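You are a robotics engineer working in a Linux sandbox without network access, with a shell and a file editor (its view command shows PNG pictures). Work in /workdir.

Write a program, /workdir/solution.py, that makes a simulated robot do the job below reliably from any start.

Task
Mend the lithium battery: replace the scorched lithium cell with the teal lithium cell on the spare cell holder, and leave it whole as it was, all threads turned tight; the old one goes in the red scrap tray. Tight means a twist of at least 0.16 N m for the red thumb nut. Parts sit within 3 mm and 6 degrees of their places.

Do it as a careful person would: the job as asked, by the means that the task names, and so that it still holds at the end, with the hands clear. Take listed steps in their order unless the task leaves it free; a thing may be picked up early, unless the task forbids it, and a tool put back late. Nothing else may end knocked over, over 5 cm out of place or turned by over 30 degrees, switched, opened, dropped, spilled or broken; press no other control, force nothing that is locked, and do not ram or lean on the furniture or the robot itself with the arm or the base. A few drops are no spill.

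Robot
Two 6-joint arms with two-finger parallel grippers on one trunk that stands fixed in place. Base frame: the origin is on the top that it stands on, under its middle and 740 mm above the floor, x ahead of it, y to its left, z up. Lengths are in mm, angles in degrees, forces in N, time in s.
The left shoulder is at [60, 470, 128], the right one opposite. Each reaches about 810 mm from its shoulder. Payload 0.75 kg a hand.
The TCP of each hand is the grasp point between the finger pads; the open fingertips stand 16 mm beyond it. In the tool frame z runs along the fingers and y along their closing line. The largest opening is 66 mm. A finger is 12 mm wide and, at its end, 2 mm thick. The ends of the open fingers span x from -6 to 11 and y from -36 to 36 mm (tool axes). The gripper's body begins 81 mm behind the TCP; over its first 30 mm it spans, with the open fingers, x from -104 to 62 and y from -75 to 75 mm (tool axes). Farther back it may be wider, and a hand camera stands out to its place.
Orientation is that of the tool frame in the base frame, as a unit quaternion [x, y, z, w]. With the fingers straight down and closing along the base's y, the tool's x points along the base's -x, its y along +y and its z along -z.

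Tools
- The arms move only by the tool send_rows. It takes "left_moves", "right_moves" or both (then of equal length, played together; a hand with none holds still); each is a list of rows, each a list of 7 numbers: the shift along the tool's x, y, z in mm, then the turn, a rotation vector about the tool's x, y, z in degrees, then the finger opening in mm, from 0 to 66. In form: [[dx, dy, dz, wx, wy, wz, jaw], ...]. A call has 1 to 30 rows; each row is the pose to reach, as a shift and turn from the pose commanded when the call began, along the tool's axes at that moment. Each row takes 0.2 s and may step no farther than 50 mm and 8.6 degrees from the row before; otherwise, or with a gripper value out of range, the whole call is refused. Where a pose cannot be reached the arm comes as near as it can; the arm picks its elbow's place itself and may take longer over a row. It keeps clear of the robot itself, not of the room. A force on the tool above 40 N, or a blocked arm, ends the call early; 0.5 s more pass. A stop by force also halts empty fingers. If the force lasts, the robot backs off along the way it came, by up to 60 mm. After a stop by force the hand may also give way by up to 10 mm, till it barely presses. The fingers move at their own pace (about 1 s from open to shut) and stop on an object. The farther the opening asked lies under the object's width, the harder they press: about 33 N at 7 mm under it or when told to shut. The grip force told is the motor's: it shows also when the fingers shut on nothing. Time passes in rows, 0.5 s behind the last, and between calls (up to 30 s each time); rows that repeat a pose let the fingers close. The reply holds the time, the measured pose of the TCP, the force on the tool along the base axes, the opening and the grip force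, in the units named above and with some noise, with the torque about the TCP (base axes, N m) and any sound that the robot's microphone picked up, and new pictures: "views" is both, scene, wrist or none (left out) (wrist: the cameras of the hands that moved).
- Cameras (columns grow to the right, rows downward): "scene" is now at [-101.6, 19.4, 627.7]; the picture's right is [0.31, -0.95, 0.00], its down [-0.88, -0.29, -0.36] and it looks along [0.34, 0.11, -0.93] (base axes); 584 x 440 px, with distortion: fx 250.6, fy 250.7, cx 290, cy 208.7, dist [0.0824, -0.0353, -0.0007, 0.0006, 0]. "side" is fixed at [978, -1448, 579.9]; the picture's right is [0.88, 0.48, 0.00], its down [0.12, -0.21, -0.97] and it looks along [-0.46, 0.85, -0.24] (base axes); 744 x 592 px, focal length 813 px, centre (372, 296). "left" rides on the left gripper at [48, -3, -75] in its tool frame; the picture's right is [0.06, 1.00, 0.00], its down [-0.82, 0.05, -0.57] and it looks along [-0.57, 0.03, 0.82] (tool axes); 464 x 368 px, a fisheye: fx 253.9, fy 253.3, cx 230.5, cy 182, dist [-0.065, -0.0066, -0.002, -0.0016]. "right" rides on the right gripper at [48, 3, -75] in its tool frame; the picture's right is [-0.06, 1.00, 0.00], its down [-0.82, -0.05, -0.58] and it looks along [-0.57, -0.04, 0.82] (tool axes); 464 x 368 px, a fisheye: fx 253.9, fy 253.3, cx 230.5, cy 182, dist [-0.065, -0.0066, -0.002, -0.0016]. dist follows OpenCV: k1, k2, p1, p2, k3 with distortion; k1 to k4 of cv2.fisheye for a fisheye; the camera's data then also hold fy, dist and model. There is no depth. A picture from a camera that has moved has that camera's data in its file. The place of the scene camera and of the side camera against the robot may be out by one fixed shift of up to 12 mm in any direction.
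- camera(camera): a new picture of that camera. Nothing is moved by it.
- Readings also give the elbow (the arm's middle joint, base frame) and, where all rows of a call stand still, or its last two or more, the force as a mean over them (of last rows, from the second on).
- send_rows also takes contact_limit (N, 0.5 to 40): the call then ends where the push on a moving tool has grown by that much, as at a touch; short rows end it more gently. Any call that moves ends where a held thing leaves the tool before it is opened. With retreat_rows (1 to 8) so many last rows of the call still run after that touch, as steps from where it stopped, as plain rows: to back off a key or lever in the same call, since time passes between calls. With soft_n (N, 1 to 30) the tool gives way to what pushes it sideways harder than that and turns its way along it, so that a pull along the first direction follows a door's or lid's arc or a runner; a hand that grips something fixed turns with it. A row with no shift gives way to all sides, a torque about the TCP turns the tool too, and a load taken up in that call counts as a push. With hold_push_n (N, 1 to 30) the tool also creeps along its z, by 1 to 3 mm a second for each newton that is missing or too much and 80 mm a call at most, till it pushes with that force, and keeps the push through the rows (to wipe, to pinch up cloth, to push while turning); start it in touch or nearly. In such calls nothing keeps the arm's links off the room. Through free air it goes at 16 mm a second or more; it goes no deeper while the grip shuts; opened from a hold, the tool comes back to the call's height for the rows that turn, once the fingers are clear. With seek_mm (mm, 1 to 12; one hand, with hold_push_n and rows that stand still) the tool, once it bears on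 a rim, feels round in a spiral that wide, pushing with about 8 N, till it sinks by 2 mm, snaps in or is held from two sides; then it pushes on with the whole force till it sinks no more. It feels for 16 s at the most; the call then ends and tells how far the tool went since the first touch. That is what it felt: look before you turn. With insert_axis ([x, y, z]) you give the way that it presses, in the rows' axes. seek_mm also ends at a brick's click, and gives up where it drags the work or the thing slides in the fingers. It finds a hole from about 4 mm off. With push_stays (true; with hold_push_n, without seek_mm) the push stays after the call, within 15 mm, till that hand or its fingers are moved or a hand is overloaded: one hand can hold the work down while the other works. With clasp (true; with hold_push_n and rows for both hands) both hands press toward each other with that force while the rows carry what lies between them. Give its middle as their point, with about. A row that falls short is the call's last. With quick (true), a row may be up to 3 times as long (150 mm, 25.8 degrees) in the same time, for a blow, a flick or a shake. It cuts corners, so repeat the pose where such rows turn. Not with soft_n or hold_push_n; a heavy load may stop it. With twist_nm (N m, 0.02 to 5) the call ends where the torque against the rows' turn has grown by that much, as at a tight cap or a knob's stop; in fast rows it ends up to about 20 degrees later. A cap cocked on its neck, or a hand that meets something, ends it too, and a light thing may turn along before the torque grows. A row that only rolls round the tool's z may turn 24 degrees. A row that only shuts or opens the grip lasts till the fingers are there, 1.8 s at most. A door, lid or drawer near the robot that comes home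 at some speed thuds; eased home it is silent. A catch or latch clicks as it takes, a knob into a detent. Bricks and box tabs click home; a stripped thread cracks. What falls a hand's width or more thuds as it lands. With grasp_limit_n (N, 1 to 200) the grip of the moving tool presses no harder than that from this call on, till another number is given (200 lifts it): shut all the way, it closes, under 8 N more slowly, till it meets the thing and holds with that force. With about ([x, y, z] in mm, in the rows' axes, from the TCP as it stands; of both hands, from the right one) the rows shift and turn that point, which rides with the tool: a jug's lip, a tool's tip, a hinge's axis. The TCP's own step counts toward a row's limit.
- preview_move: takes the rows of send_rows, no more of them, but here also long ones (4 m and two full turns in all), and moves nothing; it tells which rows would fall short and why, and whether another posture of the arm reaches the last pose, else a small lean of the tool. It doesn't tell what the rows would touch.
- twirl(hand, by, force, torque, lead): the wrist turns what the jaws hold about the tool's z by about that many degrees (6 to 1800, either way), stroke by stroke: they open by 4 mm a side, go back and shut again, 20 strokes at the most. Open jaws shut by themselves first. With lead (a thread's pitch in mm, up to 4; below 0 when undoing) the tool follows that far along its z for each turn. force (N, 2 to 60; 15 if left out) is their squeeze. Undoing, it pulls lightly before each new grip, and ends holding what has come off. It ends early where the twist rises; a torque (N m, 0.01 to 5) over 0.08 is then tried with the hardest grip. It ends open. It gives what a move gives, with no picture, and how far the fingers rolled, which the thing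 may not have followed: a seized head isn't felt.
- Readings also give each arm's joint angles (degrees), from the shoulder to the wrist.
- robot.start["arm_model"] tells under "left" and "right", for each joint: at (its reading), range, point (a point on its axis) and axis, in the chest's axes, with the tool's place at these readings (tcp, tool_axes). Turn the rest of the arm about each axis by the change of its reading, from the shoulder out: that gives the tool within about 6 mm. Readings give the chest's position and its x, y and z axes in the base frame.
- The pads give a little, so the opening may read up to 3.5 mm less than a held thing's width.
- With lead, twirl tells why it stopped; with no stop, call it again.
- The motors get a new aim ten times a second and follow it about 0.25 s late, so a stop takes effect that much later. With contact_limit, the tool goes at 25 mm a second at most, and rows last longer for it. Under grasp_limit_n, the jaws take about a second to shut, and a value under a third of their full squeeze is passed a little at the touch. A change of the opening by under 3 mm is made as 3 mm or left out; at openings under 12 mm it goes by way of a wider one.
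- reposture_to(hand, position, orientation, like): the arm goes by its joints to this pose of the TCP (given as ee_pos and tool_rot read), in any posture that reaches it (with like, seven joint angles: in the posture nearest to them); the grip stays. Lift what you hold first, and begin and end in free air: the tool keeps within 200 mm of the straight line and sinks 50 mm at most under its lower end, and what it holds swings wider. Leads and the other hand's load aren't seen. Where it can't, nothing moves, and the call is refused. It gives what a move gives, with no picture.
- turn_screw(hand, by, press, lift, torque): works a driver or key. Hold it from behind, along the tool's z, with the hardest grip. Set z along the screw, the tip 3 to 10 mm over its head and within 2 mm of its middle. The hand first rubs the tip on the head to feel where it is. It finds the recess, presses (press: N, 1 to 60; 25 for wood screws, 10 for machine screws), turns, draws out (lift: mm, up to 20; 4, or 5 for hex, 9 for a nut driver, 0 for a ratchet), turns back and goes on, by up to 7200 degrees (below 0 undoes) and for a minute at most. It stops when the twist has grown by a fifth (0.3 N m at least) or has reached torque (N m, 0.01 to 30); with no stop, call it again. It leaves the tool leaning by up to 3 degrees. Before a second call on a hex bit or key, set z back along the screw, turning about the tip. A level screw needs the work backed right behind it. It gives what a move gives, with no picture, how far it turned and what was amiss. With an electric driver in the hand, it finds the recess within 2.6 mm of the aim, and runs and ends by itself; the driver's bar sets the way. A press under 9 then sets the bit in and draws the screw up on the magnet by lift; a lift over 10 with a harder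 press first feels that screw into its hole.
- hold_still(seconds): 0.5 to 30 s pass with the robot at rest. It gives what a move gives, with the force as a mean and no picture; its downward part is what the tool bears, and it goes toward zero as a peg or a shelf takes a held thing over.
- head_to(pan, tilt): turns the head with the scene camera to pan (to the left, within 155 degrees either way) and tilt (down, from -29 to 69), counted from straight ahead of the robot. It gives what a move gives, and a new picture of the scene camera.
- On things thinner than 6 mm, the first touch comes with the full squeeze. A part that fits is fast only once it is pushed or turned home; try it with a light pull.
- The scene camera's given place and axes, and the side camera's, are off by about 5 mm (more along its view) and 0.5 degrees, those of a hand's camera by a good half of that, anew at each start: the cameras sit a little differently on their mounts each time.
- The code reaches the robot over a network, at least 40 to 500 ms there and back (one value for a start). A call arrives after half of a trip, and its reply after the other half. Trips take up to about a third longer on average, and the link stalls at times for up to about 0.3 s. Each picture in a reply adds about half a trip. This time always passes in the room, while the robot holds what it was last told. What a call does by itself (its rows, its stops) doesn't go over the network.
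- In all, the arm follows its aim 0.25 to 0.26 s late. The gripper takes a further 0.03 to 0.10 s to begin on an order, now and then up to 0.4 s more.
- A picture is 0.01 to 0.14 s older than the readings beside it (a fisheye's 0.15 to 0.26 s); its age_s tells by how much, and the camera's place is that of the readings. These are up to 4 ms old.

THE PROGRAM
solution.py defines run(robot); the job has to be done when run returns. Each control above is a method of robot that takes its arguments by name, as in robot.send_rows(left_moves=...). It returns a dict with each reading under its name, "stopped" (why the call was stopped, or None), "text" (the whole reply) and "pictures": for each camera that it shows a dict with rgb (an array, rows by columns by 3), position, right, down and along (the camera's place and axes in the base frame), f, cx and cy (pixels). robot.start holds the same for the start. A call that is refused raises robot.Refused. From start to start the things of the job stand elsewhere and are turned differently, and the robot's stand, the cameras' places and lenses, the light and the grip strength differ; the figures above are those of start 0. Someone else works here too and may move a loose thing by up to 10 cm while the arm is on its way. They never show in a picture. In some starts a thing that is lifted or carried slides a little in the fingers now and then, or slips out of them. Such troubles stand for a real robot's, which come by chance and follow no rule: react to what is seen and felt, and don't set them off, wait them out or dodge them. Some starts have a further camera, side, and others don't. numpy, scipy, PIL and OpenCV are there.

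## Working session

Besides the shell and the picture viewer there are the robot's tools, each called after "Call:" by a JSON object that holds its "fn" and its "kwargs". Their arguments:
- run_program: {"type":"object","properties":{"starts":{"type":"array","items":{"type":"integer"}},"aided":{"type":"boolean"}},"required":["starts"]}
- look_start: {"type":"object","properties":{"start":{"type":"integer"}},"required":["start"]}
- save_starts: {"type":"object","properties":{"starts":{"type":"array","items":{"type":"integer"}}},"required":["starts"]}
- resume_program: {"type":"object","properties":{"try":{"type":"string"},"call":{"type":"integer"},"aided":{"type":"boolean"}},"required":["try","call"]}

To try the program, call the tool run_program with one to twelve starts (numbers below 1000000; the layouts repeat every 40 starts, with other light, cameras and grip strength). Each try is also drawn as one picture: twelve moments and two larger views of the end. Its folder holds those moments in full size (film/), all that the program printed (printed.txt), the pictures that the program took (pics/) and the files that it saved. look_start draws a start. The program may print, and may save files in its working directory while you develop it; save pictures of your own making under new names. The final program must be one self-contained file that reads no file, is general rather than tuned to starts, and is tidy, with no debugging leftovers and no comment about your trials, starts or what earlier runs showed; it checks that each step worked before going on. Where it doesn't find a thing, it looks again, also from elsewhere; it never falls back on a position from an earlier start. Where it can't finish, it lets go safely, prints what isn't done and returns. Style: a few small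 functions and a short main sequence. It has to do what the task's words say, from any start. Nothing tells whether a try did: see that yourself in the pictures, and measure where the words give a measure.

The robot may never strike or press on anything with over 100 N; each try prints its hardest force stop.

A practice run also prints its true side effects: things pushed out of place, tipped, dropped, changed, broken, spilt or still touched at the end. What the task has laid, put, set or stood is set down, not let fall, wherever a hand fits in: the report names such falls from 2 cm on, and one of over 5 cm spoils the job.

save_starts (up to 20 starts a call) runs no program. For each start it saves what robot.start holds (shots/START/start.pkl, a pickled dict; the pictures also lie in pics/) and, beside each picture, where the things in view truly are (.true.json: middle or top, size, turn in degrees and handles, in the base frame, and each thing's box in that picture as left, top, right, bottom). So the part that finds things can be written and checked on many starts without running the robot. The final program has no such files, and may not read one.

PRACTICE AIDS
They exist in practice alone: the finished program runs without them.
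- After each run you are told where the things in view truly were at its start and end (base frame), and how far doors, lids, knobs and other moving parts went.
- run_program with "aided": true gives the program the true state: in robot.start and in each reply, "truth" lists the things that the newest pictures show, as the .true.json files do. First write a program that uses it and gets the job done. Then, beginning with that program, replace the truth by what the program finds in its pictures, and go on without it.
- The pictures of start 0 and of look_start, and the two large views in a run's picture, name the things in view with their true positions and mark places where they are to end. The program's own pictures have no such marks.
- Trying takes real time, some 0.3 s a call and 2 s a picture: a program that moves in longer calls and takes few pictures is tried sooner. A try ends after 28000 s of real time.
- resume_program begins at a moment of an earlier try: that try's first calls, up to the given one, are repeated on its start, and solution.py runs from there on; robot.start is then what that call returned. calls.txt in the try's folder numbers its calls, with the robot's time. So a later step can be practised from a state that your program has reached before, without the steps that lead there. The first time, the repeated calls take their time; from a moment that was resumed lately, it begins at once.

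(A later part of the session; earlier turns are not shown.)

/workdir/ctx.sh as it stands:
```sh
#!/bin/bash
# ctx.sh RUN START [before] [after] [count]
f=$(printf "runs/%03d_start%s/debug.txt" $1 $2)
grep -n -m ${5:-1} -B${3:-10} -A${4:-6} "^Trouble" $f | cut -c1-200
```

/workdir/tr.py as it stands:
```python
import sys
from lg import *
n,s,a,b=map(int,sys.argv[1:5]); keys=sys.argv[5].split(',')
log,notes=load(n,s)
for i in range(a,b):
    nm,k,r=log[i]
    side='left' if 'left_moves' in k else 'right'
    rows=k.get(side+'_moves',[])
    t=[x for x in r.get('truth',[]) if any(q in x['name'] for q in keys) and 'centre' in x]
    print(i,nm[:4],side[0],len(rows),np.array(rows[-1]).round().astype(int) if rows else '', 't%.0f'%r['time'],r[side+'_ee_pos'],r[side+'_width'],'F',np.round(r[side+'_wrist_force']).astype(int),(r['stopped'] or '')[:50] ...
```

Call:
{"fn": "run_program", "kwargs": {"starts": [41,64,57,48,49,51,53,55,56,58,59,61], "aided": true}}

```text
start 41: the program ran to its end; ended at 1182 s after 500 calls; force stops 1, the hardest at 40 N; side effects: none; picture: runs/041_start41/film.png
truly, at the start (base frame, mm): battery base middle [266.0, -79.0, 52.0], turned -112.0 degrees; teal lithium cell middle [278.0, -49.0, 41.0], turned -112.0 degrees; teal lithium cell middle [270.0, -69.0, 41.0], turned -112.0 degrees; teal lithium cell middle [233.0, -273.0, 33.0], turned 140.0 degrees; teal lithium cell middle [255.0, -108.0, 41.0], turned -112.0 degrees; grey battery hood middle [266.0, -79.0, 78.0], turned -112.0 degrees; red thumb nut middle [288.0, -23.0, 102.0], turned -112.0 degrees; red thumb nut middle [244.0, -135.0, 102.0], turned -112.0 degrees; scorched lithium cell middle [262.0, -89.0, 41.0], turned -112.0 degrees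; red scrap tray top [241.0, 162.0, 4.0], turned -81.0 degrees; battery leaflet middle [459.0, -59.0, 133.0], turned -88.0 degrees; red scrap tray middle [241.0, 162.0, 14.0], turned -81.0 degrees; spare cell holder middle [293.0, -240.0, 11.0], turned -96.0 degrees; yellow polishing cloth middle [423.0, 310.0, 18.0], its own corners [[497.0, 290.0, 1.0], [512.0, 374.0, 7.0], [339.0, 287.0, 1.0], [414.0, 184.0, 1.0]], 29% lying open
truly, at the end (base frame, mm): battery base middle [262.0, -79.0, 52.0], turned -115.0 degrees; teal lithium cell middle [275.0, -51.0, 41.0], turned -115.0 degrees; teal lithium cell middle [266.0, -70.0, 41.0], turned -115.0 degrees; teal lithium cell middle [257.0, -89.0, 41.0], turned 155.0 degrees; teal lithium cell middle [249.0, -108.0, 41.0], turned -115.0 degrees; orange cell spacer middle [262.0, -79.0, 70.0], turned -115.0 degrees; blue contact board middle [262.0, -79.0, 82.0], turned -115.0 degrees; grey battery hood middle [262.0, -79.0, 78.0], turned -115.0 degrees; red thumb nut middle [287.0, -25.0, 102.0], turned 103.0 degrees; red thumb nut middle [237.0, -134.0, 102.0], turned -170.0 degrees; scorched lithium cell middle [258.0, 138.0, 13.0], turned -55.0 degrees; red scrap tray top [241.0, 162.0, 4.0], turned -81.0 degrees; spare cell holder middle [293.0, -240.0, 11.0], turned -96.0 degrees; yellow polishing cloth middle [423.0, 310.0, 18.0], its own corners [[497.0, 290.0, 1.0], [512.0, 374.0, 7.0], [339.0, 287.0, 1.0], [414.0, 184.0, 1.0]], 29% lying open; red scrap tray middle [241.0, 162.0, 14.0], turned -81.0 degrees
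Trouble: the left hand does not get to [223. 141.  48.]
The battery is mended.

start 64: the program ran to its end; ended at 1144 s after 442 calls; force stops 0; side effects: none; picture: runs/041_start64/film.png
truly, at the start (base frame, mm): battery base middle [135.0, -34.0, 52.0], turned 104.0 degrees; teal lithium cell middle [143.0, -64.0, 41.0], turned 104.0 degrees; teal lithium cell middle [137.0, -44.0, 41.0], turned 104.0 degrees; teal lithium cell middle [-43.0, 237.0, 33.0], turned -120.0 degrees; teal lithium cell middle [127.0, -3.0, 41.0], turned 104.0 degrees; grey battery hood middle [135.0, -34.0, 78.0], turned 104.0 degrees; red thumb nut middle [150.0, -92.0, 102.0], turned 104.0 degrees; red thumb nut middle [120.0, 24.0, 102.0], turned 104.0 degrees; scorched lithium cell middle [132.0, -24.0, 41.0], turned 104.0 degrees; red scrap tray top [0.0, -165.0, 4.0], turned 82.0 degrees; red scrap tray middle [0.0, -165.0, 14.0], turned 82.0 degrees
truly, at the end (base frame, mm): battery base middle [135.0, -30.0, 52.0], turned 98.0 degrees; teal lithium cell middle [139.0, -61.0, 41.0], turned 98.0 degrees; teal lithium cell middle [136.0, -41.0, 41.0], turned 98.0 degrees; teal lithium cell middle [134.0, -20.0, 41.0], turned -95.0 degrees; teal lithium cell middle [130.0, 1.0, 41.0], turned 98.0 degrees; grey battery hood middle [136.0, -30.0, 77.0], turned 98.0 degrees; red thumb nut middle [143.0, -90.0, 102.0], turned -2.0 degrees; red thumb nut middle [127.0, 29.0, 102.0], turned -58.0 degrees; scorched lithium cell middle [6.0, -165.0, 13.0], turned -69.0 degrees; red scrap tray top [0.0, -165.0, 4.0], turned 82.0 degrees; spare cell holder middle [-6.0, 308.0, 11.0], turned 87.0 degrees
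The battery is mended.

start 57: the program ran to its end; ended at 1338 s after 495 calls; force stops 0; side effects: none; picture: runs/041_start57/film.png
truly, at the start (base frame, mm): battery base middle [194.0, -17.0, 52.0], turned -111.0 degrees; teal lithium cell middle [205.0, 13.0, 41.0], turned -111.0 degrees; teal lithium cell middle [197.0, -7.0, 41.0], turned -111.0 degrees; teal lithium cell middle [165.0, -270.0, 9.0], turned -71.0 degrees; teal lithium cell middle [182.0, -46.0, 41.0], turned -111.0 degrees; grey battery hood middle [194.0, -17.0, 78.0], turned -111.0 degrees; red thumb nut middle [215.0, 39.0, 102.0], turned -111.0 degrees; red thumb nut middle [172.0, -73.0, 102.0], turned -111.0 degrees; scorched lithium cell middle [190.0, -27.0, 41.0], turned -111.0 degrees; red scrap tray top [194.0, 170.0, 4.0], turned -105.0 degrees; battery leaflet middle [425.0, -171.0, 133.0], turned -88.0 degrees; red scrap tray middle [194.0, 170.0, 14.0], turned -105.0 degrees; yellow polishing cloth middle [373.0, 310.0, 18.0], its own corners [[447.0, 290.0, 1.0], [462.0, 374.0, 7.0], [289.0, 288.0, 1.0], [364.0, 185.0, 1.0]], 29% lying open; spare cell holder middle [232.0, -283.0, 11.0], turned -87.0 degrees
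truly, at the end (base frame, mm): battery base middle [194.0, -17.0, 52.0], turned -112.0 degrees; teal lithium cell middle [206.0, 12.0, 41.0], turned -112.0 degrees; teal lithium cell middle [198.0, -7.0, 41.0], turned -112.0 degrees; teal lithium cell middle [190.0, -27.0, 41.0], turned 4.0 degrees; teal lithium cell middle [183.0, -46.0, 41.0], turned -112.0 degrees; grey battery hood middle [194.0, -16.0, 78.0], turned -112.0 degrees; red thumb nut middle [217.0, 39.0, 102.0], turned -164.0 degrees; red thumb nut middle [172.0, -73.0, 102.0], turned -147.0 degrees; scorched lithium cell middle [203.0, 167.0, 13.0], turned 125.0 degrees; red scrap tray top [194.0, 170.0, 4.0], turned -105.0 degrees; spare cell holder middle [232.0, -283.0, 11.0], turned -87.0 degrees; yellow polishing cloth middle [373.0, 310.0, 18.0], its own corners [[447.0, 290.0, 1.0], [462.0, 374.0, 7.0], [289.0, 288.0, 1.0], [364.0, 185.0, 1.0]], 29% lying open; battery leaflet middle [425.0, -171.0, 133.0], turned -88.0 degrees; red scrap tray middle [194.0, 170.0, 14.0], turned -105.0 degrees
Trouble: the hood is not where it was
The battery is mended.

start 48: the program ran to its end; ended at 580 s after 212 calls; force stops 10, the hardest at 87 N; side effects: bp spacer is still touched; picture: runs/041_start48/film.png
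truly, at the start (base frame, mm): battery base middle [229.0, 29.0, 52.0], turned -49.0 degrees; teal lithium cell middle [209.0, 52.0, 41.0], turned -49.0 degrees; teal lithium cell middle [223.0, 37.0, 41.0], turned -49.0 degrees; teal lithium cell middle [162.0, -230.0, 33.0], turned -143.0 degrees; teal lithium cell middle [250.0, 5.0, 41.0], turned -49.0 degrees; grey battery hood middle [229.0, 29.0, 78.0], turned -49.0 degrees; red thumb nut middle [190.0, 74.0, 102.0], turned -49.0 degrees; red thumb nut middle [269.0, -16.0, 102.0], turned -49.0 degrees; scorched lithium cell middle [236.0, 21.0, 41.0], turned -49.0 degrees; red scrap tray top [195.0, 208.0, 4.0], turned -92.0 degrees; battery leaflet middle [453.0, -51.0, 133.0], turned -89.0 degrees; red scrap tray middle [195.0, 208.0, 14.0], turned -92.0 degrees; yellow polishing cloth middle [373.0, 310.0, 18.0], its own corners [[447.0, 290.0, 1.0], [462.0, 374.0, 7.0], [289.0, 288.0, 1.0], [364.0, 185.0, 1.0]], 29% lying open; spare cell holder middle [225.0, -255.0, 11.0], turned -115.0 degrees
truly, at the end (base frame, mm): battery base middle [229.0, 29.0, 52.0], turned -48.0 degrees; teal lithium cell middle [209.0, 53.0, 41.0], turned -48.0 degrees; teal lithium cell middle [223.0, 37.0, 41.0], turned -49.0 degrees; teal lithium cell middle [162.0, -230.0, 33.0], turned -143.0 degrees; teal lithium cell middle [250.0, 6.0, 41.0], turned -49.0 degrees; orange cell spacer middle [500.0, 419.0, 162.0], turned -41.0 degrees; blue contact board middle [149.0, -71.0, 9.0], turned -59.0 degrees; grey battery hood middle [14.0, 242.0, 18.0], turned -99.0 degrees; red thumb nut middle [87.0, 242.0, 7.0], turned 168.0 degrees; red thumb nut middle [121.0, -182.0, 7.0], turned -160.0 degrees; scorched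 lithium cell middle [236.0, 21.0, 41.0], turned -49.0 degrees; red scrap tray top [195.0, 208.0, 4.0], turned -92.0 degrees; yellow polishing cloth middle [373.0, 310.0, 18.0], its own corners [[447.0, 290.0, 1.0], [462.0, 374.0, 7.0], [289.0, 288.0, 1.0], [364.0, 185.0, 1.0]], 29% lying open; spare cell holder middle [225.0, -255.0, 11.0], turned -115.0 degrees; red scrap tray middle [195.0, 208.0, 14.0], turned -92.0 degrees
Trouble: the left hand does not get to [543. 396. 149.]
Trouble: the left hand does not get to [543. 396. 149.]
Trouble: the left hand does not get to [543. 396. 149.]
Trouble: the left hand does not get to [543. 396. 149.]
Trouble: the left hand does not get to [543. 396. 149.]
Trouble: the left hand does not get to [543. 396. 149.]
Trouble: the left hand does not get to [543. 396. 149.]
Trouble: the left hand does not get to [543. 396. 149.]
Trouble: the left hand does not get to [543. 396. 149.]
Trouble: the left hand does not get to [543. 396. 149.]
Not done: take off the spacer, find the scorched cell, put it into the tray, fit the spare cell, fit the spacer, fit the board, fit the hood, fit the nut, fit the nut

start 49: the program ran to its end; ended at 1103 s after 434 calls; force stops 0; side effects: none; picture: runs/041_start49/film.png
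truly, at the start (base frame, mm): battery base middle [257.0, 90.0, 52.0], turned -43.0 degrees; teal lithium cell middle [234.0, 111.0, 41.0], turned -43.0 degrees; teal lithium cell middle [250.0, 97.0, 41.0], turned -43.0 degrees; teal lithium cell middle [211.0, -175.0, 33.0], turned 108.0 degrees; teal lithium cell middle [280.0, 68.0, 41.0], turned -43.0 degrees; grey battery hood middle [257.0, 89.0, 78.0], turned -43.0 degrees; red thumb nut middle [214.0, 130.0, 102.0], turned -43.0 degrees; red thumb nut middle [301.0, 49.0, 102.0], turned -43.0 degrees; scorched lithium cell middle [265.0, 82.0, 41.0], turned -43.0 degrees; red scrap tray top [271.0, 272.0, 4.0], turned -88.0 degrees; red scrap tray middle [271.0, 272.0, 14.0], turned -88.0 degrees; yellow polishing cloth middle [423.0, 410.0, 18.0], its own corners [[497.0, 390.0, 1.0], [512.0, 474.0, 7.0], [339.0, 387.0, 1.0], [414.0, 284.0, 1.0]], 29% lying open; battery leaflet middle [473.0, 42.0, 133.0], turned -94.0 degrees; spare cell holder middle [264.0, -125.0, 11.0], turned -92.0 degrees
truly, at the end (base frame, mm): battery base middle [260.0, 97.0, 52.0], turned -50.0 degrees; teal lithium cell middle [240.0, 121.0, 41.0], turned -50.0 degrees; teal lithium cell middle [253.0, 105.0, 41.0], turned -50.0 degrees; teal lithium cell middle [267.0, 89.0, 41.0], turned 120.0 degrees; teal lithium cell middle [280.0, 73.0, 41.0], turned -50.0 degrees; grey battery hood middle [260.0, 98.0, 78.0], turned -50.0 degrees; red thumb nut middle [221.0, 143.0, 102.0], turned -68.0 degrees; red thumb nut middle [298.0, 51.0, 102.0], turned -155.0 degrees; scorched lithium cell middle [273.0, 268.0, 13.0], turned -157.0 degrees; red scrap tray top [271.0, 272.0, 4.0], turned -88.0 degrees; red scrap tray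 middle [271.0, 272.0, 14.0], turned -88.0 degrees; yellow polishing cloth middle [423.0, 410.0, 18.0], its own corners [[497.0, 390.0, 1.0], [512.0, 474.0, 7.0], [339.0, 387.0, 1.0], [414.0, 284.0, 1.0]], 29% lying open; spare cell holder middle [264.0, -125.0, 11.0], turned -92.0 degrees
The battery is mended.

start 51: the program ran to its end; ended at 1263 s after 434 calls; force stops 0; side effects: none; picture: runs/041_start51/film.png
truly, at the start (base frame, mm): battery base middle [177.0, 66.0, 52.0], turned -143.0 degrees; teal lithium cell middle [203.0, 84.0, 41.0], turned -143.0 degrees; teal lithium cell middle [186.0, 72.0, 41.0], turned -143.0 degrees; teal lithium cell middle [207.0, -78.0, 33.0], turned 175.0 degrees; teal lithium cell middle [152.0, 47.0, 41.0], turned -143.0 degrees; grey battery hood middle [177.0, 66.0, 78.0], turned -143.0 degrees; red thumb nut middle [225.0, 102.0, 102.0], turned -143.0 degrees; red thumb nut middle [129.0, 30.0, 102.0], turned -143.0 degrees; scorched lithium cell middle [169.0, 59.0, 41.0], turned -143.0 degrees; red scrap tray top [274.0, 335.0, 4.0], turned -104.0 degrees; yellow polishing cloth middle [423.0, 460.0, 18.0], its own corners [[497.0, 440.0, 1.0], [512.0, 524.0, 7.0], [339.0, 437.0, 1.0], [414.0, 334.0, 1.0]], 29% lying open; red scrap tray middle [274.0, 335.0, 14.0], turned -104.0 degrees; spare cell holder middle [259.0, -151.0, 11.0], turned -86.0 degrees
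truly, at the end (base frame, mm): battery base middle [178.0, 67.0, 52.0], turned -144.0 degrees; teal lithium cell middle [203.0, 85.0, 41.0], turned -144.0 degrees; teal lithium cell middle [186.0, 73.0, 41.0], turned -144.0 degrees; teal lithium cell middle [169.0, 60.0, 41.0], turned 140.0 degrees; teal lithium cell middle [152.0, 48.0, 41.0], turned -144.0 degrees; grey battery hood middle [178.0, 66.0, 78.0], turned -143.0 degrees; red thumb nut middle [226.0, 102.0, 102.0], turned 164.0 degrees; red thumb nut middle [129.0, 31.0, 102.0], turned 138.0 degrees; scorched lithium cell middle [270.0, 338.0, 13.0], turned -94.0 degrees; red scrap tray top [274.0, 335.0, 4.0], turned -104.0 degrees; red scrap tray middle [274.0, 335.0, 14.0], turned -104.0 degrees; yellow polishing cloth middle [423.0, 460.0, 18.0], its own corners [[497.0, 440.0, 1.0], [512.0, 524.0, 7.0], [339.0, 437.0, 1.0], [414.0, 334.0, 1.0]], 29% lying open; spare cell holder middle [259.0, -151.0, 11.0], turned -86.0 degrees
The battery is mended.

start 53: the program ran to its end; ended at 1096 s after 446 calls; force stops 0; side effects: none; picture: runs/041_start53/film.png
truly, at the start (base frame, mm): battery base middle [149.0, 75.0, 52.0], turned -128.0 degrees; teal lithium cell middle [168.0, 99.0, 41.0], turned -128.0 degrees; teal lithium cell middle [155.0, 83.0, 41.0], turned -128.0 degrees; teal lithium cell middle [252.0, -136.0, 33.0], turned -83.0 degrees; teal lithium cell middle [129.0, 50.0, 41.0], turned -128.0 degrees; grey battery hood middle [149.0, 75.0, 78.0], turned -128.0 degrees; red thumb nut middle [185.0, 122.0, 102.0], turned -128.0 degrees; red thumb nut middle [112.0, 27.0, 102.0], turned -128.0 degrees; scorched lithium cell middle [142.0, 66.0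, 41.0], turned -128.0 degrees; red scrap tray top [251.0, 279.0, 4.0], turned -112.0 degrees; spare cell holder middle [270.0, -214.0, 11.0], turned -76.0 degrees; red scrap tray middle [251.0, 279.0, 14.0], turned -112.0 degrees; yellow polishing cloth middle [423.0, 410.0, 18.0], its own corners [[497.0, 390.0, 1.0], [512.0, 474.0, 7.0], [339.0, 387.0, 1.0], [414.0, 284.0, 1.0]], 29% lying open; battery leaflet middle [484.0, 20.0, 133.0], turned -99.0 degrees
truly, at the end (base frame, mm): battery base middle [148.0, 76.0, 52.0], turned -126.0 degrees; teal lithium cell middle [167.0, 101.0, 41.0], turned -126.0 degrees; teal lithium cell middle [155.0, 84.0, 41.0], turned -126.0 degrees; teal lithium cell middle [142.0, 67.0, 41.0], turned -89.0 degrees; teal lithium cell middle [130.0, 50.0, 41.0], turned -126.0 degrees; grey battery hood middle [148.0, 76.0, 78.0], turned -126.0 degrees; red thumb nut middle [184.0, 124.0, 102.0], turned -137.0 degrees; red thumb nut middle [113.0, 27.0, 102.0], turned 110.0 degrees; scorched lithium cell middle [255.0, 277.0, 13.0], turned 140.0 degrees; red scrap tray top [251.0, 279.0, 4.0], turned -112.0 degrees; red scrap tray middle [251.0, 279.0, 14.0], turned -112.0 degrees; spare cell holder middle [270.0, -214.0, 11.0], turned -76.0 degrees; yellow polishing cloth middle [423.0, 410.0, 18.0], its own corners [[497.0, 390.0, 1.0], [512.0, 474.0, 7.0], [339.0, 387.0, 1.0], [414.0, 284.0, 1.0]], 29% lying open
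The battery is mended.

start 55: the program ran to its end; ended at 1254 s after 477 calls; force stops 0; side effects: none; picture: runs/041_start55/film.png
truly, at the start (base frame, mm): battery base middle [170.0, 43.0, 52.0], turned -111.0 degrees; teal lithium cell middle [182.0, 72.0, 41.0], turned -111.0 degrees; teal lithium cell middle [174.0, 53.0, 41.0], turned -111.0 degrees; teal lithium cell middle [222.0, -124.0, 33.0], turned -146.0 degrees; teal lithium cell middle [159.0, 13.0, 41.0], turned -111.0 degrees; grey battery hood middle [170.0, 43.0, 78.0], turned -111.0 degrees; red thumb nut middle [192.0, 99.0, 102.0], turned -111.0 degrees; red thumb nut middle [149.0, -13.0, 102.0], turned -111.0 degrees; scorched lithium cell middle [167.0, 33.0, 41.0], turned -111.0 degrees; red scrap tray top [193.0, 309.0, 4.0], turned -90.0 degrees; battery leaflet middle [380.0, 45.0, 133.0], turned -94.0 degrees; spare cell holder middle [203.0, -192.0, 11.0], turned -95.0 degrees; red scrap tray middle [193.0, 309.0, 14.0], turned -90.0 degrees; yellow polishing cloth middle [373.0, 410.0, 18.0], its own corners [[447.0, 390.0, 1.0], [462.0, 474.0, 7.0], [289.0, 388.0, 1.0], [364.0, 285.0, 1.0]], 29% lying open
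truly, at the end (base frame, mm): battery base middle [165.0, 48.0, 52.0], turned -114.0 degrees; teal lithium cell middle [178.0, 76.0, 41.0], turned -114.0 degrees; teal lithium cell middle [169.0, 57.0, 41.0], turned -113.0 degrees; teal lithium cell middle [160.0, 38.0, 41.0], turned -169.0 degrees; teal lithium cell middle [152.0, 19.0, 41.0], turned -114.0 degrees; grey battery hood middle [165.0, 48.0, 78.0], turned -114.0 degrees; red thumb nut middle [189.0, 102.0, 102.0], turned -171.0 degrees; red thumb nut middle [140.0, -7.0, 102.0], turned 119.0 degrees; scorched lithium cell middle [197.0, 310.0, 13.0], turned 179.0 degrees; red scrap tray top [193.0, 309.0, 4.0], turned -90.0 degrees; red scrap tray middle [193.0, 309.0, 14.0], turned -90.0 degrees; yellow polishing cloth middle [373.0, 410.0, 18.0], its own corners [[447.0, 390.0, 1.0], [462.0, 474.0, 7.0], [289.0, 388.0, 1.0], [364.0, 285.0, 1.0]], 29% lying open; spare cell holder middle [203.0, -192.0, 11.0], turned -95.0 degrees; battery leaflet middle [380.0, 45.0, 133.0], turned -94.0 degrees
The battery is mended.

start 56: the program ran to its end; ended at 1082 s after 428 calls; force stops 0; side effects: none; picture: runs/041_start56/film.png
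truly, at the start (base frame, mm): battery base middle [192.0, 38.0, 52.0], turned -41.0 degrees; teal lithium cell middle [168.0, 59.0, 41.0], turned -41.0 degrees; teal lithium cell middle [184.0, 45.0, 41.0], turned -41.0 degrees; teal lithium cell middle [286.0, -208.0, 37.0], turned -107.0 degrees; teal lithium cell middle [216.0, 17.0, 41.0], turned -41.0 degrees; grey battery hood middle [192.0, 38.0, 78.0], turned -41.0 degrees; red thumb nut middle [147.0, 77.0, 102.0], turned -41.0 degrees; red thumb nut middle [237.0, -2.0, 102.0], turned -41.0 degrees; scorched lithium cell middle [200.0, 31.0, 41.0], turned -41.0 degrees; red scrap tray top [263.0, 237.0, 4.0], turned -78.0 degrees; red scrap tray middle [263.0, 237.0, 14.0], turned -78.0 degrees; yellow polishing cloth middle [423.0, 360.0, 18.0], its own corners [[497.0, 340.0, 1.0], [512.0, 424.0, 7.0], [339.0, 337.0, 1.0], [414.0, 234.0, 1.0]], 29% lying open; spare cell holder middle [286.0, -208.0, 11.0], turned -107.0 degrees; battery leaflet middle [505.0, -60.0, 133.0], turned -87.0 degrees
truly, at the end (base frame, mm): battery base middle [191.0, 37.0, 52.0], turned -47.0 degrees; teal lithium cell middle [170.0, 60.0, 41.0], turned -47.0 degrees; teal lithium cell middle [184.0, 44.0, 41.0], turned -47.0 degrees; teal lithium cell middle [199.0, 29.0, 41.0], turned 158.0 degrees; teal lithium cell middle [213.0, 14.0, 41.0], turned -47.0 degrees; grey battery hood middle [192.0, 37.0, 78.0], turned -47.0 degrees; red thumb nut middle [151.0, 81.0, 102.0], turned -60.0 degrees; red thumb nut middle [232.0, -7.0, 102.0], turned 114.0 degrees; scorched lithium cell middle [268.0, 237.0, 13.0], turned -128.0 degrees; red scrap tray top [263.0, 237.0, 4.0], turned -78.0 degrees; red scrap tray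 middle [263.0, 237.0, 14.0], turned -78.0 degrees; yellow polishing cloth middle [423.0, 360.0, 18.0], its own corners [[497.0, 340.0, 1.0], [512.0, 424.0, 7.0], [339.0, 337.0, 1.0], [414.0, 234.0, 1.0]], 29% lying open; spare cell holder middle [286.0, -209.0, 11.0], turned -107.0 degrees
The battery is mended.

start 58: the program ran to its end; ended at 1370 s after 573 calls; force stops 0; side effects: none; picture: runs/041_start58/film.png
truly, at the start (base frame, mm): battery base middle [229.0, 8.0, 52.0], turned -94.0 degrees; teal lithium cell middle [231.0, 40.0, 41.0], turned -94.0 degrees; teal lithium cell middle [229.0, 19.0, 41.0], turned -94.0 degrees; teal lithium cell middle [165.0, -230.0, 33.0], turned -152.0 degrees; teal lithium cell middle [227.0, -23.0, 41.0], turned -94.0 degrees; grey battery hood middle [229.0, 8.0, 78.0], turned -94.0 degrees; red thumb nut middle [233.0, 68.0, 102.0], turned -94.0 degrees; red thumb nut middle [225.0, -51.0, 102.0], turned -94.0 degrees; scorched lithium cell middle [228.0, -2.0, 41.0], turned -94.0 degrees; red scrap tray top [200.0, 204.0, 4.0], turned -91.0 degrees; battery leaflet middle [436.0, -106.0, 133.0], turned -88.0 degrees; red scrap tray middle [200.0, 204.0, 14.0], turned -91.0 degrees; yellow polishing cloth middle [373.0, 310.0, 18.0], its own corners [[447.0, 290.0, 1.0], [462.0, 374.0, 7.0], [289.0, 288.0, 1.0], [364.0, 185.0, 1.0]], 29% lying open; spare cell holder middle [235.0, -267.0, 11.0], turned -79.0 degrees
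truly, at the end (base frame, mm): battery base middle [217.0, 16.0, 52.0], turned -107.0 degrees; teal lithium cell middle [227.0, 46.0, 41.0], turned -107.0 degrees; teal lithium cell middle [220.0, 26.0, 41.0], turned -107.0 degrees; teal lithium cell middle [214.0, 6.0, 41.0], turned -150.0 degrees; teal lithium cell middle [208.0, -14.0, 41.0], turned -107.0 degrees; grey battery hood middle [218.0, 16.0, 78.0], turned -107.0 degrees; red thumb nut middle [235.0, 73.0, 102.0], turned -42.0 degrees; red thumb nut middle [200.0, -42.0, 102.0], turned 178.0 degrees; scorched lithium cell middle [203.0, 208.0, 13.0], turned -41.0 degrees; red scrap tray top [200.0, 204.0, 4.0], turned -91.0 degrees; spare cell holder middle [235.0, -267.0, 11.0], turned -79.0 degrees; yellow polishing cloth middle [373.0, 310.0, 18.0], its own corners [[447.0, 290.0, 1.0], [462.0, 374.0, 7.0], [289.0, 288.0, 1.0], [364.0, 185.0, 1.0]], 29% lying open; red scrap tray middle [200.0, 204.0, 14.0], turned -91.0 degrees; battery leaflet middle [436.0, -106.0, 133.0], turned -88.0 degrees
Trouble: the battery is not where it was
The battery is mended.

start 59: the program ran to its end; ended at 1073 s after 461 calls; force stops 0; side effects: none; picture: runs/041_start59/film.png
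truly, at the start (base frame, mm): battery base middle [131.0, 55.0, 52.0], turned -91.0 degrees; teal lithium cell middle [131.0, 86.0, 41.0], turned -91.0 degrees; teal lithium cell middle [131.0, 65.0, 41.0], turned -91.0 degrees; teal lithium cell middle [216.0, -260.0, 33.0], turned 153.0 degrees; teal lithium cell middle [130.0, 23.0, 41.0], turned -91.0 degrees; grey battery hood middle [131.0, 55.0, 78.0], turned -91.0 degrees; red thumb nut middle [131.0, 115.0, 102.0], turned -91.0 degrees; red thumb nut middle [130.0, -5.0, 102.0], turned -91.0 degrees; scorched lithium cell middle [131.0, 44.0, 41.0], turned -91.0 degrees; red scrap tray top [201.0, 264.0, 4.0], turned -86.0 degrees; yellow polishing cloth middle [373.0, 360.0, 18.0], its own corners [[447.0, 340.0, 1.0], [462.0, 424.0, 7.0], [289.0, 337.0, 1.0], [364.0, 234.0, 1.0]], 29% lying open; red scrap tray middle [201.0, 264.0, 14.0], turned -86.0 degrees; spare cell holder middle [214.0, -197.0, 11.0], turned -93.0 degrees; battery leaflet middle [432.0, -19.0, 133.0], turned -86.0 degrees
truly, at the end (base frame, mm): battery base middle [136.0, 53.0, 52.0], turned -96.0 degrees; teal lithium cell middle [139.0, 84.0, 41.0], turned -96.0 degrees; teal lithium cell middle [137.0, 63.0, 41.0], turned -96.0 degrees; teal lithium cell middle [135.0, 42.0, 41.0], turned -173.0 degrees; teal lithium cell middle [132.0, 21.0, 41.0], turned -96.0 degrees; grey battery hood middle [136.0, 52.0, 77.0], turned -96.0 degrees; red thumb nut middle [142.0, 112.0, 102.0], turned 106.0 degrees; red thumb nut middle [129.0, -7.0, 102.0], turned -61.0 degrees; scorched lithium cell middle [203.0, 261.0, 13.0], turned -155.0 degrees; red scrap tray top [201.0, 265.0, 4.0], turned -86.0 degrees; red scrap tray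 middle [201.0, 265.0, 14.0], turned -86.0 degrees; yellow polishing cloth middle [373.0, 360.0, 18.0], its own corners [[447.0, 340.0, 1.0], [462.0, 424.0, 7.0], [289.0, 337.0, 1.0], [364.0, 234.0, 1.0]], 29% lying open; spare cell holder middle [214.0, -197.0, 11.0], turned -93.0 degrees
The battery is mended.

start 61: the program ran to its end; ended at 1137 s after 499 calls; force stops 0; side effects: none; picture: runs/041_start61/film.png
truly, at the start (base frame, mm): battery base middle [145.0, 4.0, 52.0], turned -97.0 degrees; teal lithium cell middle [149.0, 35.0, 41.0], turned -97.0 degrees; teal lithium cell middle [147.0, 14.0, 41.0], turned -97.0 degrees; teal lithium cell middle [289.0, -201.0, 33.0], turned -75.0 degrees; teal lithium cell middle [142.0, -28.0, 41.0], turned -97.0 degrees; grey battery hood middle [145.0, 4.0, 78.0], turned -97.0 degrees; red thumb nut middle [152.0, 63.0, 102.0], turned -97.0 degrees; red thumb nut middle [138.0, -56.0, 102.0], turned -97.0 degrees; scorched lithium cell middle [144.0, -7.0, 41.0], turned -97.0 degrees; red scrap tray top [248.0, 213.0, 4.0], turned -100.0 degrees; battery leaflet middle [437.0, -65.0, 133.0], turned -92.0 degrees; yellow polishing cloth middle [423.0, 360.0, 18.0], its own corners [[497.0, 340.0, 1.0], [512.0, 424.0, 7.0], [339.0, 338.0, 1.0], [414.0, 235.0, 1.0]], 29% lying open; red scrap tray middle [248.0, 213.0, 14.0], turned -100.0 degrees; spare cell holder middle [261.0, -240.0, 11.0], turned -73.0 degrees
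truly, at the end (base frame, mm): battery base middle [148.0, 5.0, 52.0], turned -103.0 degrees; teal lithium cell middle [155.0, 36.0, 41.0], turned -103.0 degrees; teal lithium cell middle [151.0, 15.0, 41.0], turned -103.0 degrees; teal lithium cell middle [146.0, -5.0, 41.0], turned -101.0 degrees; teal lithium cell middle [141.0, -26.0, 41.0], turned -103.0 degrees; grey battery hood middle [149.0, 5.0, 77.0], turned -103.0 degrees; red thumb nut middle [162.0, 64.0, 102.0], turned 70.0 degrees; red thumb nut middle [135.0, -54.0, 102.0], turned 132.0 degrees; scorched lithium cell middle [248.0, 219.0, 13.0], turned 9.0 degrees; red scrap tray top [248.0, 213.0, 4.0], turned -100.0 degrees; spare cell holder middle [261.0, -240.0, 11.0], turned -73.0 degrees; red scrap tray middle [248.0, 213.0, 14.0], turned -100.0 degrees; yellow polishing cloth middle [423.0, 360.0, 18.0], its own corners [[497.0, 340.0, 1.0], [512.0, 424.0, 7.0], [339.0, 338.0, 1.0], [414.0, 235.0, 1.0]], 29% lying open; battery leaflet middle [437.0, -65.0, 133.0], turned -92.0 degrees
The battery is mended.
```

```bash
cd /workdir; ./ctx.sh 41 48 8 3 2 | cut -c1-200; grep spot runs/041_*/debug.txt | cut -c10-100 | awk '{printf "%s; ", $0} END{print ""}' | sed 's/debug.txt:   spot//g; s/start//g'
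```

```text
65-   hold board [ 0.1  0.2  0.4 -0.1 -0.2  0.2] z 23.9 0.76 16.7 px 1.5 true [ 1  2 -2] t0/0
66-   sight board 8 board [ 0.2 -1.5  0.6  0.1] 0.81
67-== 5 take off the spacer call 170 t=479
68-   sight spacer 25 battery [-0.1  0.4 -0.  -0.2] 1.00
69-   sight spacer 5 battery [ 0.1 -0.3 -0.  -0.1] 0.98
70-   hold spacer [-0.5 -0.1 -0.3  0.3  0.1  0.1] z 19.3 0.90 29.0 px 1.4 true [0 3 1] t0/0
71-   spot spacer [544 396   0] 140 33.6
72-   STOP stopped in row 15 (left hand): the force on the tool passed its limit at 46 N (the readings are from after the stop); th []
73:Trouble: the left hand does not get to [543. 396. 149.]
74-   at call 185 t=511
75-   spot spacer [544 396   0] 140 33.6
76-   STOP stopped in row 12 (left hand): the force on the tool passed its limit at 53 N (the readings are from after the stop); th []
77:Trouble: the left hand does not get to [543. 396. 149.]
78-   at call 188 t=519
79-   spot spacer [544 396   0] 140 33.6
80-   STOP stopped in row 12 (left hand): the force on the tool passed its limit at 87 N (the readings are from after the stop); th []
41/ nut [ 136 -252    0] 60 30.362799; 41/ nut [ 100 -204    0] 80 26.362799; 41/ hood [  28 -240    0] 100 34.3752; 41/ board [ 268 -360    0] 20 28.775198; 41/ spacer [136 -84   0] 80 26.362799; 41/ scorched cell [196  12   0] 80 26.362799; 41/ scorched cell [172 264   0] 100 39.1504; 48/ nut [ 88 240   0] 280 28.0; 48/ nut [ 124 -180    0] 80 28.7876; 48/ hood [ 16 240   0] 80 28.7876; 48/ board [148 -72   0] 120 28.0; 48/ spacer [544 396   0] 140 33.6; 48/ spacer [544 396   0] 140 33.6; 48/ spacer [544 396   0] 140 33.6; 48/ spacer [544 396   0] 140 33.6; 48/ spacer [544 396   0] 140 33.6; 48/ spacer [544 396   0] 140 33.6; 48/ spacer [544 396   0] 140 33.6; 48/ spacer [544 396   0] 140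 33.6; 48/ spacer [544 396   0] 140 33.6; 48/ spacer [544 396   0] 140 33.6; 49/ nut [ 88 240   0] 280 30.362799; 49/ nut [184 276   0] 340 28.0; 49/ hood [ 16 240   0] 80 28.7876; 49/ board [100 144   0] 60 28.0; 49/ spacer [160   0   0] 100 28.0; 49/ spare cell [232 -60   0] 40 31.9628; 51/ nut [100 240   0] 280 39.975197; 51/ nut [ 40 228   0] 260 26.362799; 51/ hood [172 240   0] 120 25.587599; 51/ board [ 88 156   0] 160 26.362799; 51/ spacer [136 -96   0] 60 22.4; 53/ nut [ 64 228   0] 260 28.0; 53/ nut [ 16 192   0] 260 30.362799; 53/ hood [292  96   0] 280 28.7876; 53/ board [136 252   0] 80 33.5752; 53/ spacer [256 -36   0] 300 25.587599; 55/ nut [ 76 240   0] 280 29.5752; 55/ nut [ 100 -240    0] 80 60.73799; 55/ hood [  4 240   0] 260 36.0; 55/ board [ 76 156   0] 220 26.362799; 55/ spacer [-68 276   0] 100 17.5752; 56/ nut [100 240   0] 280 40.750397; 56/ nut [ 100 -240    0] 80 87.08839; 56/ hood [ 28 240   0] 80 28.7876; 56/ board [160 228   0] 100 28.0; 56/ spacer [328  84   0] 100 28.0; 57/ nut [100 240   0] 280 34.3628; 57/ nut [ 100 -240    0] 80 31.1876; 57/ hood [  28 -240    0] 100 28.0; 57/ board [ 208 -192    0] 20 29.5752; 57/ spacer [ -44 -144    0] 260 24.0; 57/ spare cell [ 280 -396    0] 120 32.0; 57/ spare cell [ 100 -180    0] 140 28.7876; 58/ nut [ 88 240   0] 280 32.0; 58/ nut [  88 -180    0] 80 26.362799; 58/ hood [ 16 240   0] 80 29.5752; 58/ board [-56 264   0] 80 28.0; 58/ spacer [100 120   0] 260 24.0; 59/ nut [ 28 240   0] 260 28.0; 59/ nut [ 100 -240    0] 80 40.787598; 59/ hood [-44 252   0] 80 29.5752; 59/ board [256  96   0] 100 28.0; 59/ spacer [244 -72   0] 120 28.0; 61/ nut [100 240   0] 280 59.937996; 61/ nut [ 100 -240    0] 80 68.0; 61/ hood [ 28 240   0] 80 28.7876; 61/ board [160 228   0] 80 28.0; 61/ spacer [280  24   0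] 80 28.0; 64/ nut [100 240   0] 280 73.575195; 64/ nut [ 136 -252    0] 80 32.787598; 64/ hood [ 208 -264    0] 60 32.0; 64/ board [  88 -228    0] 80 26.362799; 64/ spacer [244   0   0] 100 28.0; 
```

View /workdir/runs/041_start48/film.png

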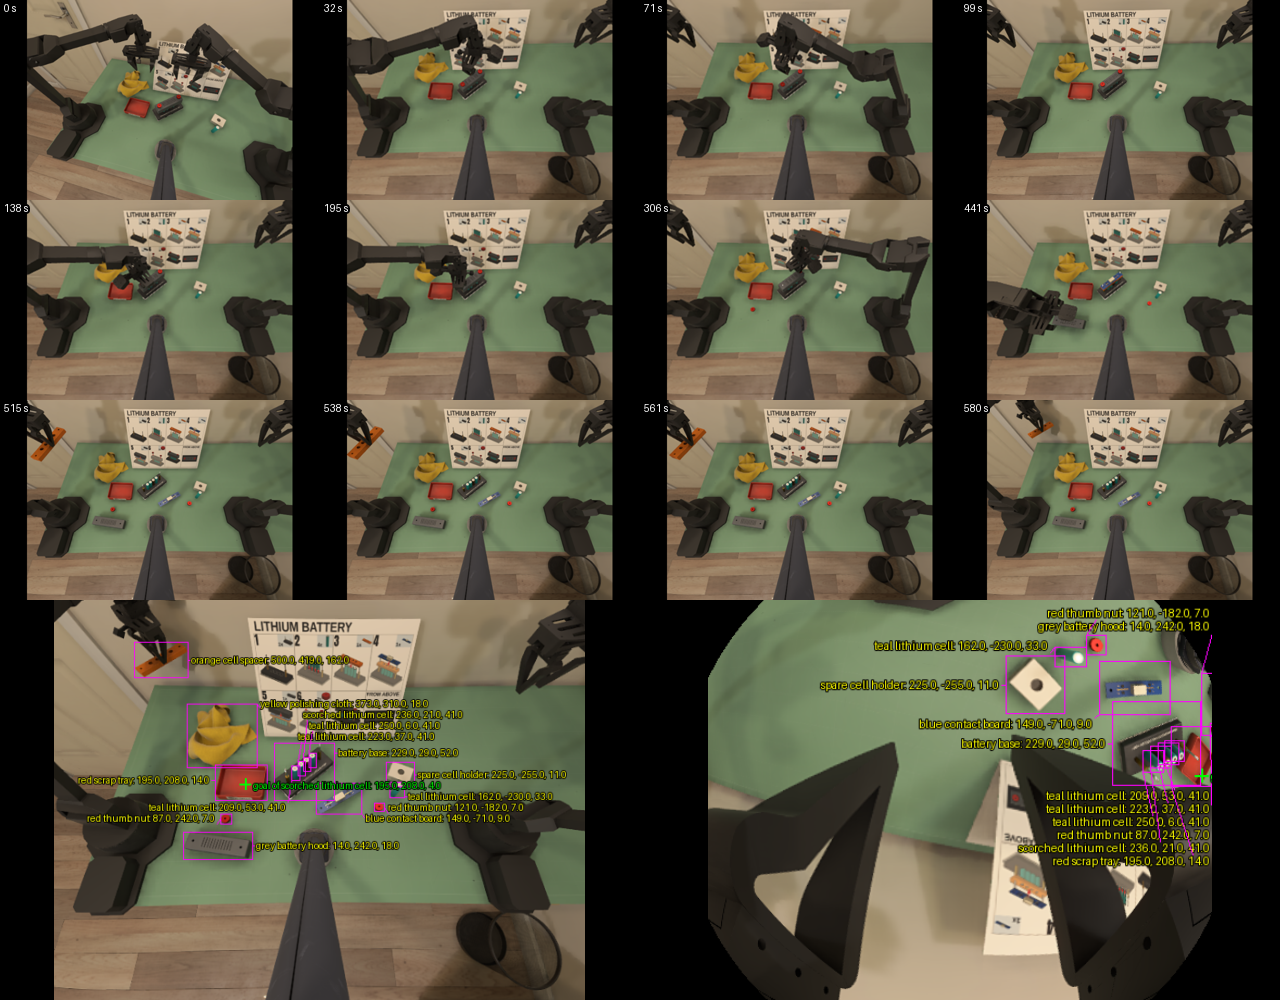

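```bash
cd /workdir; ./ctx.sh 41 41 8 8 1 | cut -c1-170; n=$(grep -m1 -A1 "^Trouble" runs/041_start41/debug.txt | grep -o "call [0-9]*" | cut -d' ' -f2); python3 tr.py 41 41 $((n-7)) $((n+1)) scorched | cut -c1-170;  ./ctx.sh 41 58 12 30 1 | cut -c1-170
```

```text
84-   sight scorched cell 25 scorched cell [-0.3 -1.4  0.  -0. ] 0.94
85-   sight scorched cell 5 scorched cell [ 0.3  0.   0.4 -0. ] 0.88
86-   hold scorched cell [-0.1  0.1  0.4  0.1 -0.2  0. ] z 55.1 0.91 16.8 px 1.9 true [0 3 1] t0/0
87-   sight tray 30 tray [ 1.  -0.1  0.2 -0. ] 0.94
88-   tray 0.023023023023023025
89-   slid 0.26 0.57 [-12.5  -1.6  -3.3  -5.2  17.3  -0.2]
90-   hold scorched cell [-12.5  -1.6  -3.3  -5.2  17.3  -0.2] z 58.5 0.47 16.8 px 35.9 true [-3 -1  9] t55/38
91-   STOP stopped in row 6 (left hand): the force on the tool passed its limit at 40 N (the readings are from after the stop); the []
92:Trouble: the left hand does not get to [223. 141.  48.]
93-   at call 237 t=599
94-   spot scorched cell [172 264   0] 100 39.1504
95-   slid 0.18 0.71 [ 10.9   1.1   7.5   5.1 -17.2  -0. ]
96-   hold scorched cell [ 10.9   1.1   7.5   5.1 -17.2  -0. ] z 54.7 0.61 16.8 px 35.4 true [-3  2  1] t18/18
97-   sight scorched cell 8 scorched cell [ 0.1 -0.1  0.2 -0. ] 0.87
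98-   sight tray 30 tray [-0.3  0.1  0.1 -0.1] 0.95
99-   tray 0.0
100-   sight scorched cell 25 scorched cell [-0.7 -0.4  0.  -0. ] 0.76
230 send l 1 [0 0 0 0 0 0 0] t580 [194.6, 17.4, 77.9] 16.8 F [  4 -11   1]  [('cell', [196, 14, 54], -100.0, 0)] 
231 send l 7 [   2   -7 -106    0    0    1    0] t583 [193.5, 17.0, 184.8] 16.8 F [-2  9 -8]  [('cell', [195, 13, 161], -100.0, 0)] 
232 send l 8 [129  79  -8   0  -1 -29   0] t585 [235.6, 161.9, 193.9] 16.8 F [ 2 -5  2]  [('cell', [238, 159, 172], -72.0, 0)] 
233 send l 1 [0 0 0 0 0 0 0] t586 [235.6, 161.9, 193.9] 16.8 F [ 1 -5  1]  [('cell', [239, 159, 172], -72.0, 0)] 
234 send l 13 [  4 -17   9   0   1  78   0] t590 [219.7, 153.5, 184.2] 16.8 F [ 2 -2 -2]  [('cell', [224, 151, 162], -150.0, 1)] 
235 send l 17 [ 15   4 122 -18  54 -10   0] t594 [226.0, 160.6, 61.1] 16.8 F [ 1  0 -2]  [('cell', [241, 160, 54], -142.0, 55)] 
236 send l 1 [0 0 0 0 0 0 0] t595 [226.0, 160.6, 61.2] 16.8 F [ 1  0 -1]  [('cell', [241, 160, 54], -142.0, 55)] 
237 send l 6 [-15  -3   3  -2  18   0   0] t599 [222.0, 151.4, 66.6] 16.8 F [ 0 -5  2] stopped in row 6 (left hand): the force on the too [('cell', [237, 153, 64], -148.0
170-   gate 104 [-0.  -0.5] [-0.4  0.1 -0. ] at 100.9 true 101 t0
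171-   hold nut [ 0.4  0.  -0.4 -0.   0.  -0. ] z 19.0 0.67 22.3 px 0.6 true [0 2 1] t0/0
172-   off [-0.2  0.2 -0.3] stroke 319 z 100.3 m 0.65 w 22.9 0.06 z100 rel -67 tilt 0 base [229.0, 6.0] -95
173-   off [-0.2  1.1 -0.2] stroke 319 z 100.1 m 0.60 w 22.3 0.05 z100 rel -108 tilt 0 base [229.0, 7.0] -95
174-   off [-1.   1.1 -0.2] stroke 319 z 99.9 m 0.61 w 22.6 0.08 z99 rel -153 tilt 0 base [229.0, 8.0] -95
175-   off [-0.4  1.1 -0.7] stroke 317 z 99.2 m 0.65 w 22.6 0.03 z98 rel 171 tilt 0 base [229.0, 8.0] -95
176-   off [-2.   1.2 -0.6] stroke 318 z 98.6 m 0.63 w 22.3 0.06 z98 rel 126 tilt 0 base [228.0, 8.0] -95
177-   off [-1.1  0.3 -0.4] stroke 319 z 98.1 m 0.64 w 22.9 0.09 z97 rel 84 tilt 0 base [228.0, 7.0] -95
178-   off [-0.3  1.  -0.9]   STOP stopped in row 20 (left hand): the torque grew by the amount asked; the commanded pose is now the measured one []
179- stroke 253 z 97.2 m 0.67 w 22.3 -0.19 z96 rel 43 tilt 0 base [229.0, 8.0] -95
180-   tighten drag 0.06 [21.4 21.6 29.7  9.1 17.3 12.2 20.6 29.5]
181-   sight nut 6 battery [-8.5  5.  -0.  -7. ] 0.37
182:Trouble: the battery is not where it was
183-   at call 473 t=1100
184-scene battery [(0.84, array([216.,  12.,   0.]))]
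185-   confirm battery [(0.82, 0.94, array([216.6,  10.4,   0. ])), (0.3, 0.93, array([216.4,  10.8,   1.5]))] [216.0, 12.0] 0.0 y-107.0 t0
186-   sight nut 25 battery [ 0.6 -0.5 -0.   0.3] 0.88
187-   sight nut 5 battery [-0.2 -0.1 -0.   0.1] 0.80
188-   off [-0.7 -0.4 -0.1] stroke -320 z 95.9 m 0.76 w 22.3 -0.06 z96 rel -57 tilt 0 base [216.0, 12.0] -107
189-   off [-0.9  0.  -0.1] stroke -319 z 95.8 m 0.80 w 22.9 -0.07 z96 rel -2 tilt 0 base [216.0, 13.0] -107
190-   off [-1.6  0.5  0.6] stroke -319 z 96.5 m 0.77 w 22.3 -0.02 z97 rel 40 tilt 0 base [216.0, 13.0] -106
191-   off [-1.1  0.4  0. ] stroke -320 z 96.5 m 0.76 w 22.3 -0.05 z98 rel 82 tilt 0 base [216.0, 13.0] -106
192-   off [-1.5  0.8  0.8] stroke -319 z 97.3 m 0.77 w 22.9 -0.03 z98 rel 119 tilt 0 base [216.0, 13.0] -107
193-   off [-1.5  0.9  0.5] stroke -320 z 97.7 m 0.75 w 22.3 -0.06 z99 rel 161 tilt 0 base [217.0, 13.0] -106
194-   off [-1.6  1.1  0.6] stroke -319 z 98.4 m 0.77 w 22.6 -0.04 z100 rel -158 tilt 0 base [217.0, 13.0] -106
195-   off [-1.3  0.7  0.9] stroke -320 z 99.2 m 0.73 w 22.9 -0.03 z100 rel -117 tilt 0 base [217.0, 13.0] -106
196-   slid 0.42 0.50 [-1.5  0.   5.2  0.  -0.8  0. ]
197-   hold nut [ 0.7  0.4  0.9  0.2 -1.1  0. ] z 16.2 0.42 22.9 px 3.0 true [0 2 1] t0/2
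198-   sight battery 25 battery [0.4 0.9 0.  0.2] 0.96
199-   sight battery 6 battery [-0.1  0.1  0.   0. ] 0.96
200-   hold nut [ 0.3  0.2  1.5  0.1 -0.7  0. ] z 15.7 0.68 22.9 px 3.0 true [0 2 0] t0/1
201-   feel 0.7
202-   gate 104 [-0.4  0. ] [-0.4  0.1  0. ] at 102.6 true 103 t1
203-   gate 104 [-0.4  0. ] [ 0.1  0.3 -0. ] at 101.6 true 102 t1
204-   gate 104 [-0.4  0. ] [-0.3  0.5 -0.1] at 102.1 true 103 t1
205-   sight battery 6 battery [0.1 0.1 0.  0.1] 0.96
206-   hold nut [-0.3 -0.1  0.8  0.1 -0.6  0. ] z 15.8 0.70 22.9 px 0.7 true [0 3 0] t1/0
207-   feel -0.5
208-   gate 104 [0.2 0.3] [0.3 0.3 0. ] at 102.5 true 103 t1
209-   gate 104 [0.2 0.3] [-0.1  0.6  0. ] at 101.4 true 102 t1
210-   gate 104 [0.2 0.3] [-0.   0.  -0.1] at 101.4 true 102 t1
211-   hold nut [ 0.  -0.   0.2 -0.1  0.3 -0. ] z 16.3 0.60 22.9 px 0.5 true [0 2 1] t1/1
212-   off [ 0.5 -0.2 -0.3] stroke 319 z 101.3 m 0.59 w 22.3 0.07 z100 rel -119 tilt 0 base [217.0, 13.0] -106
```

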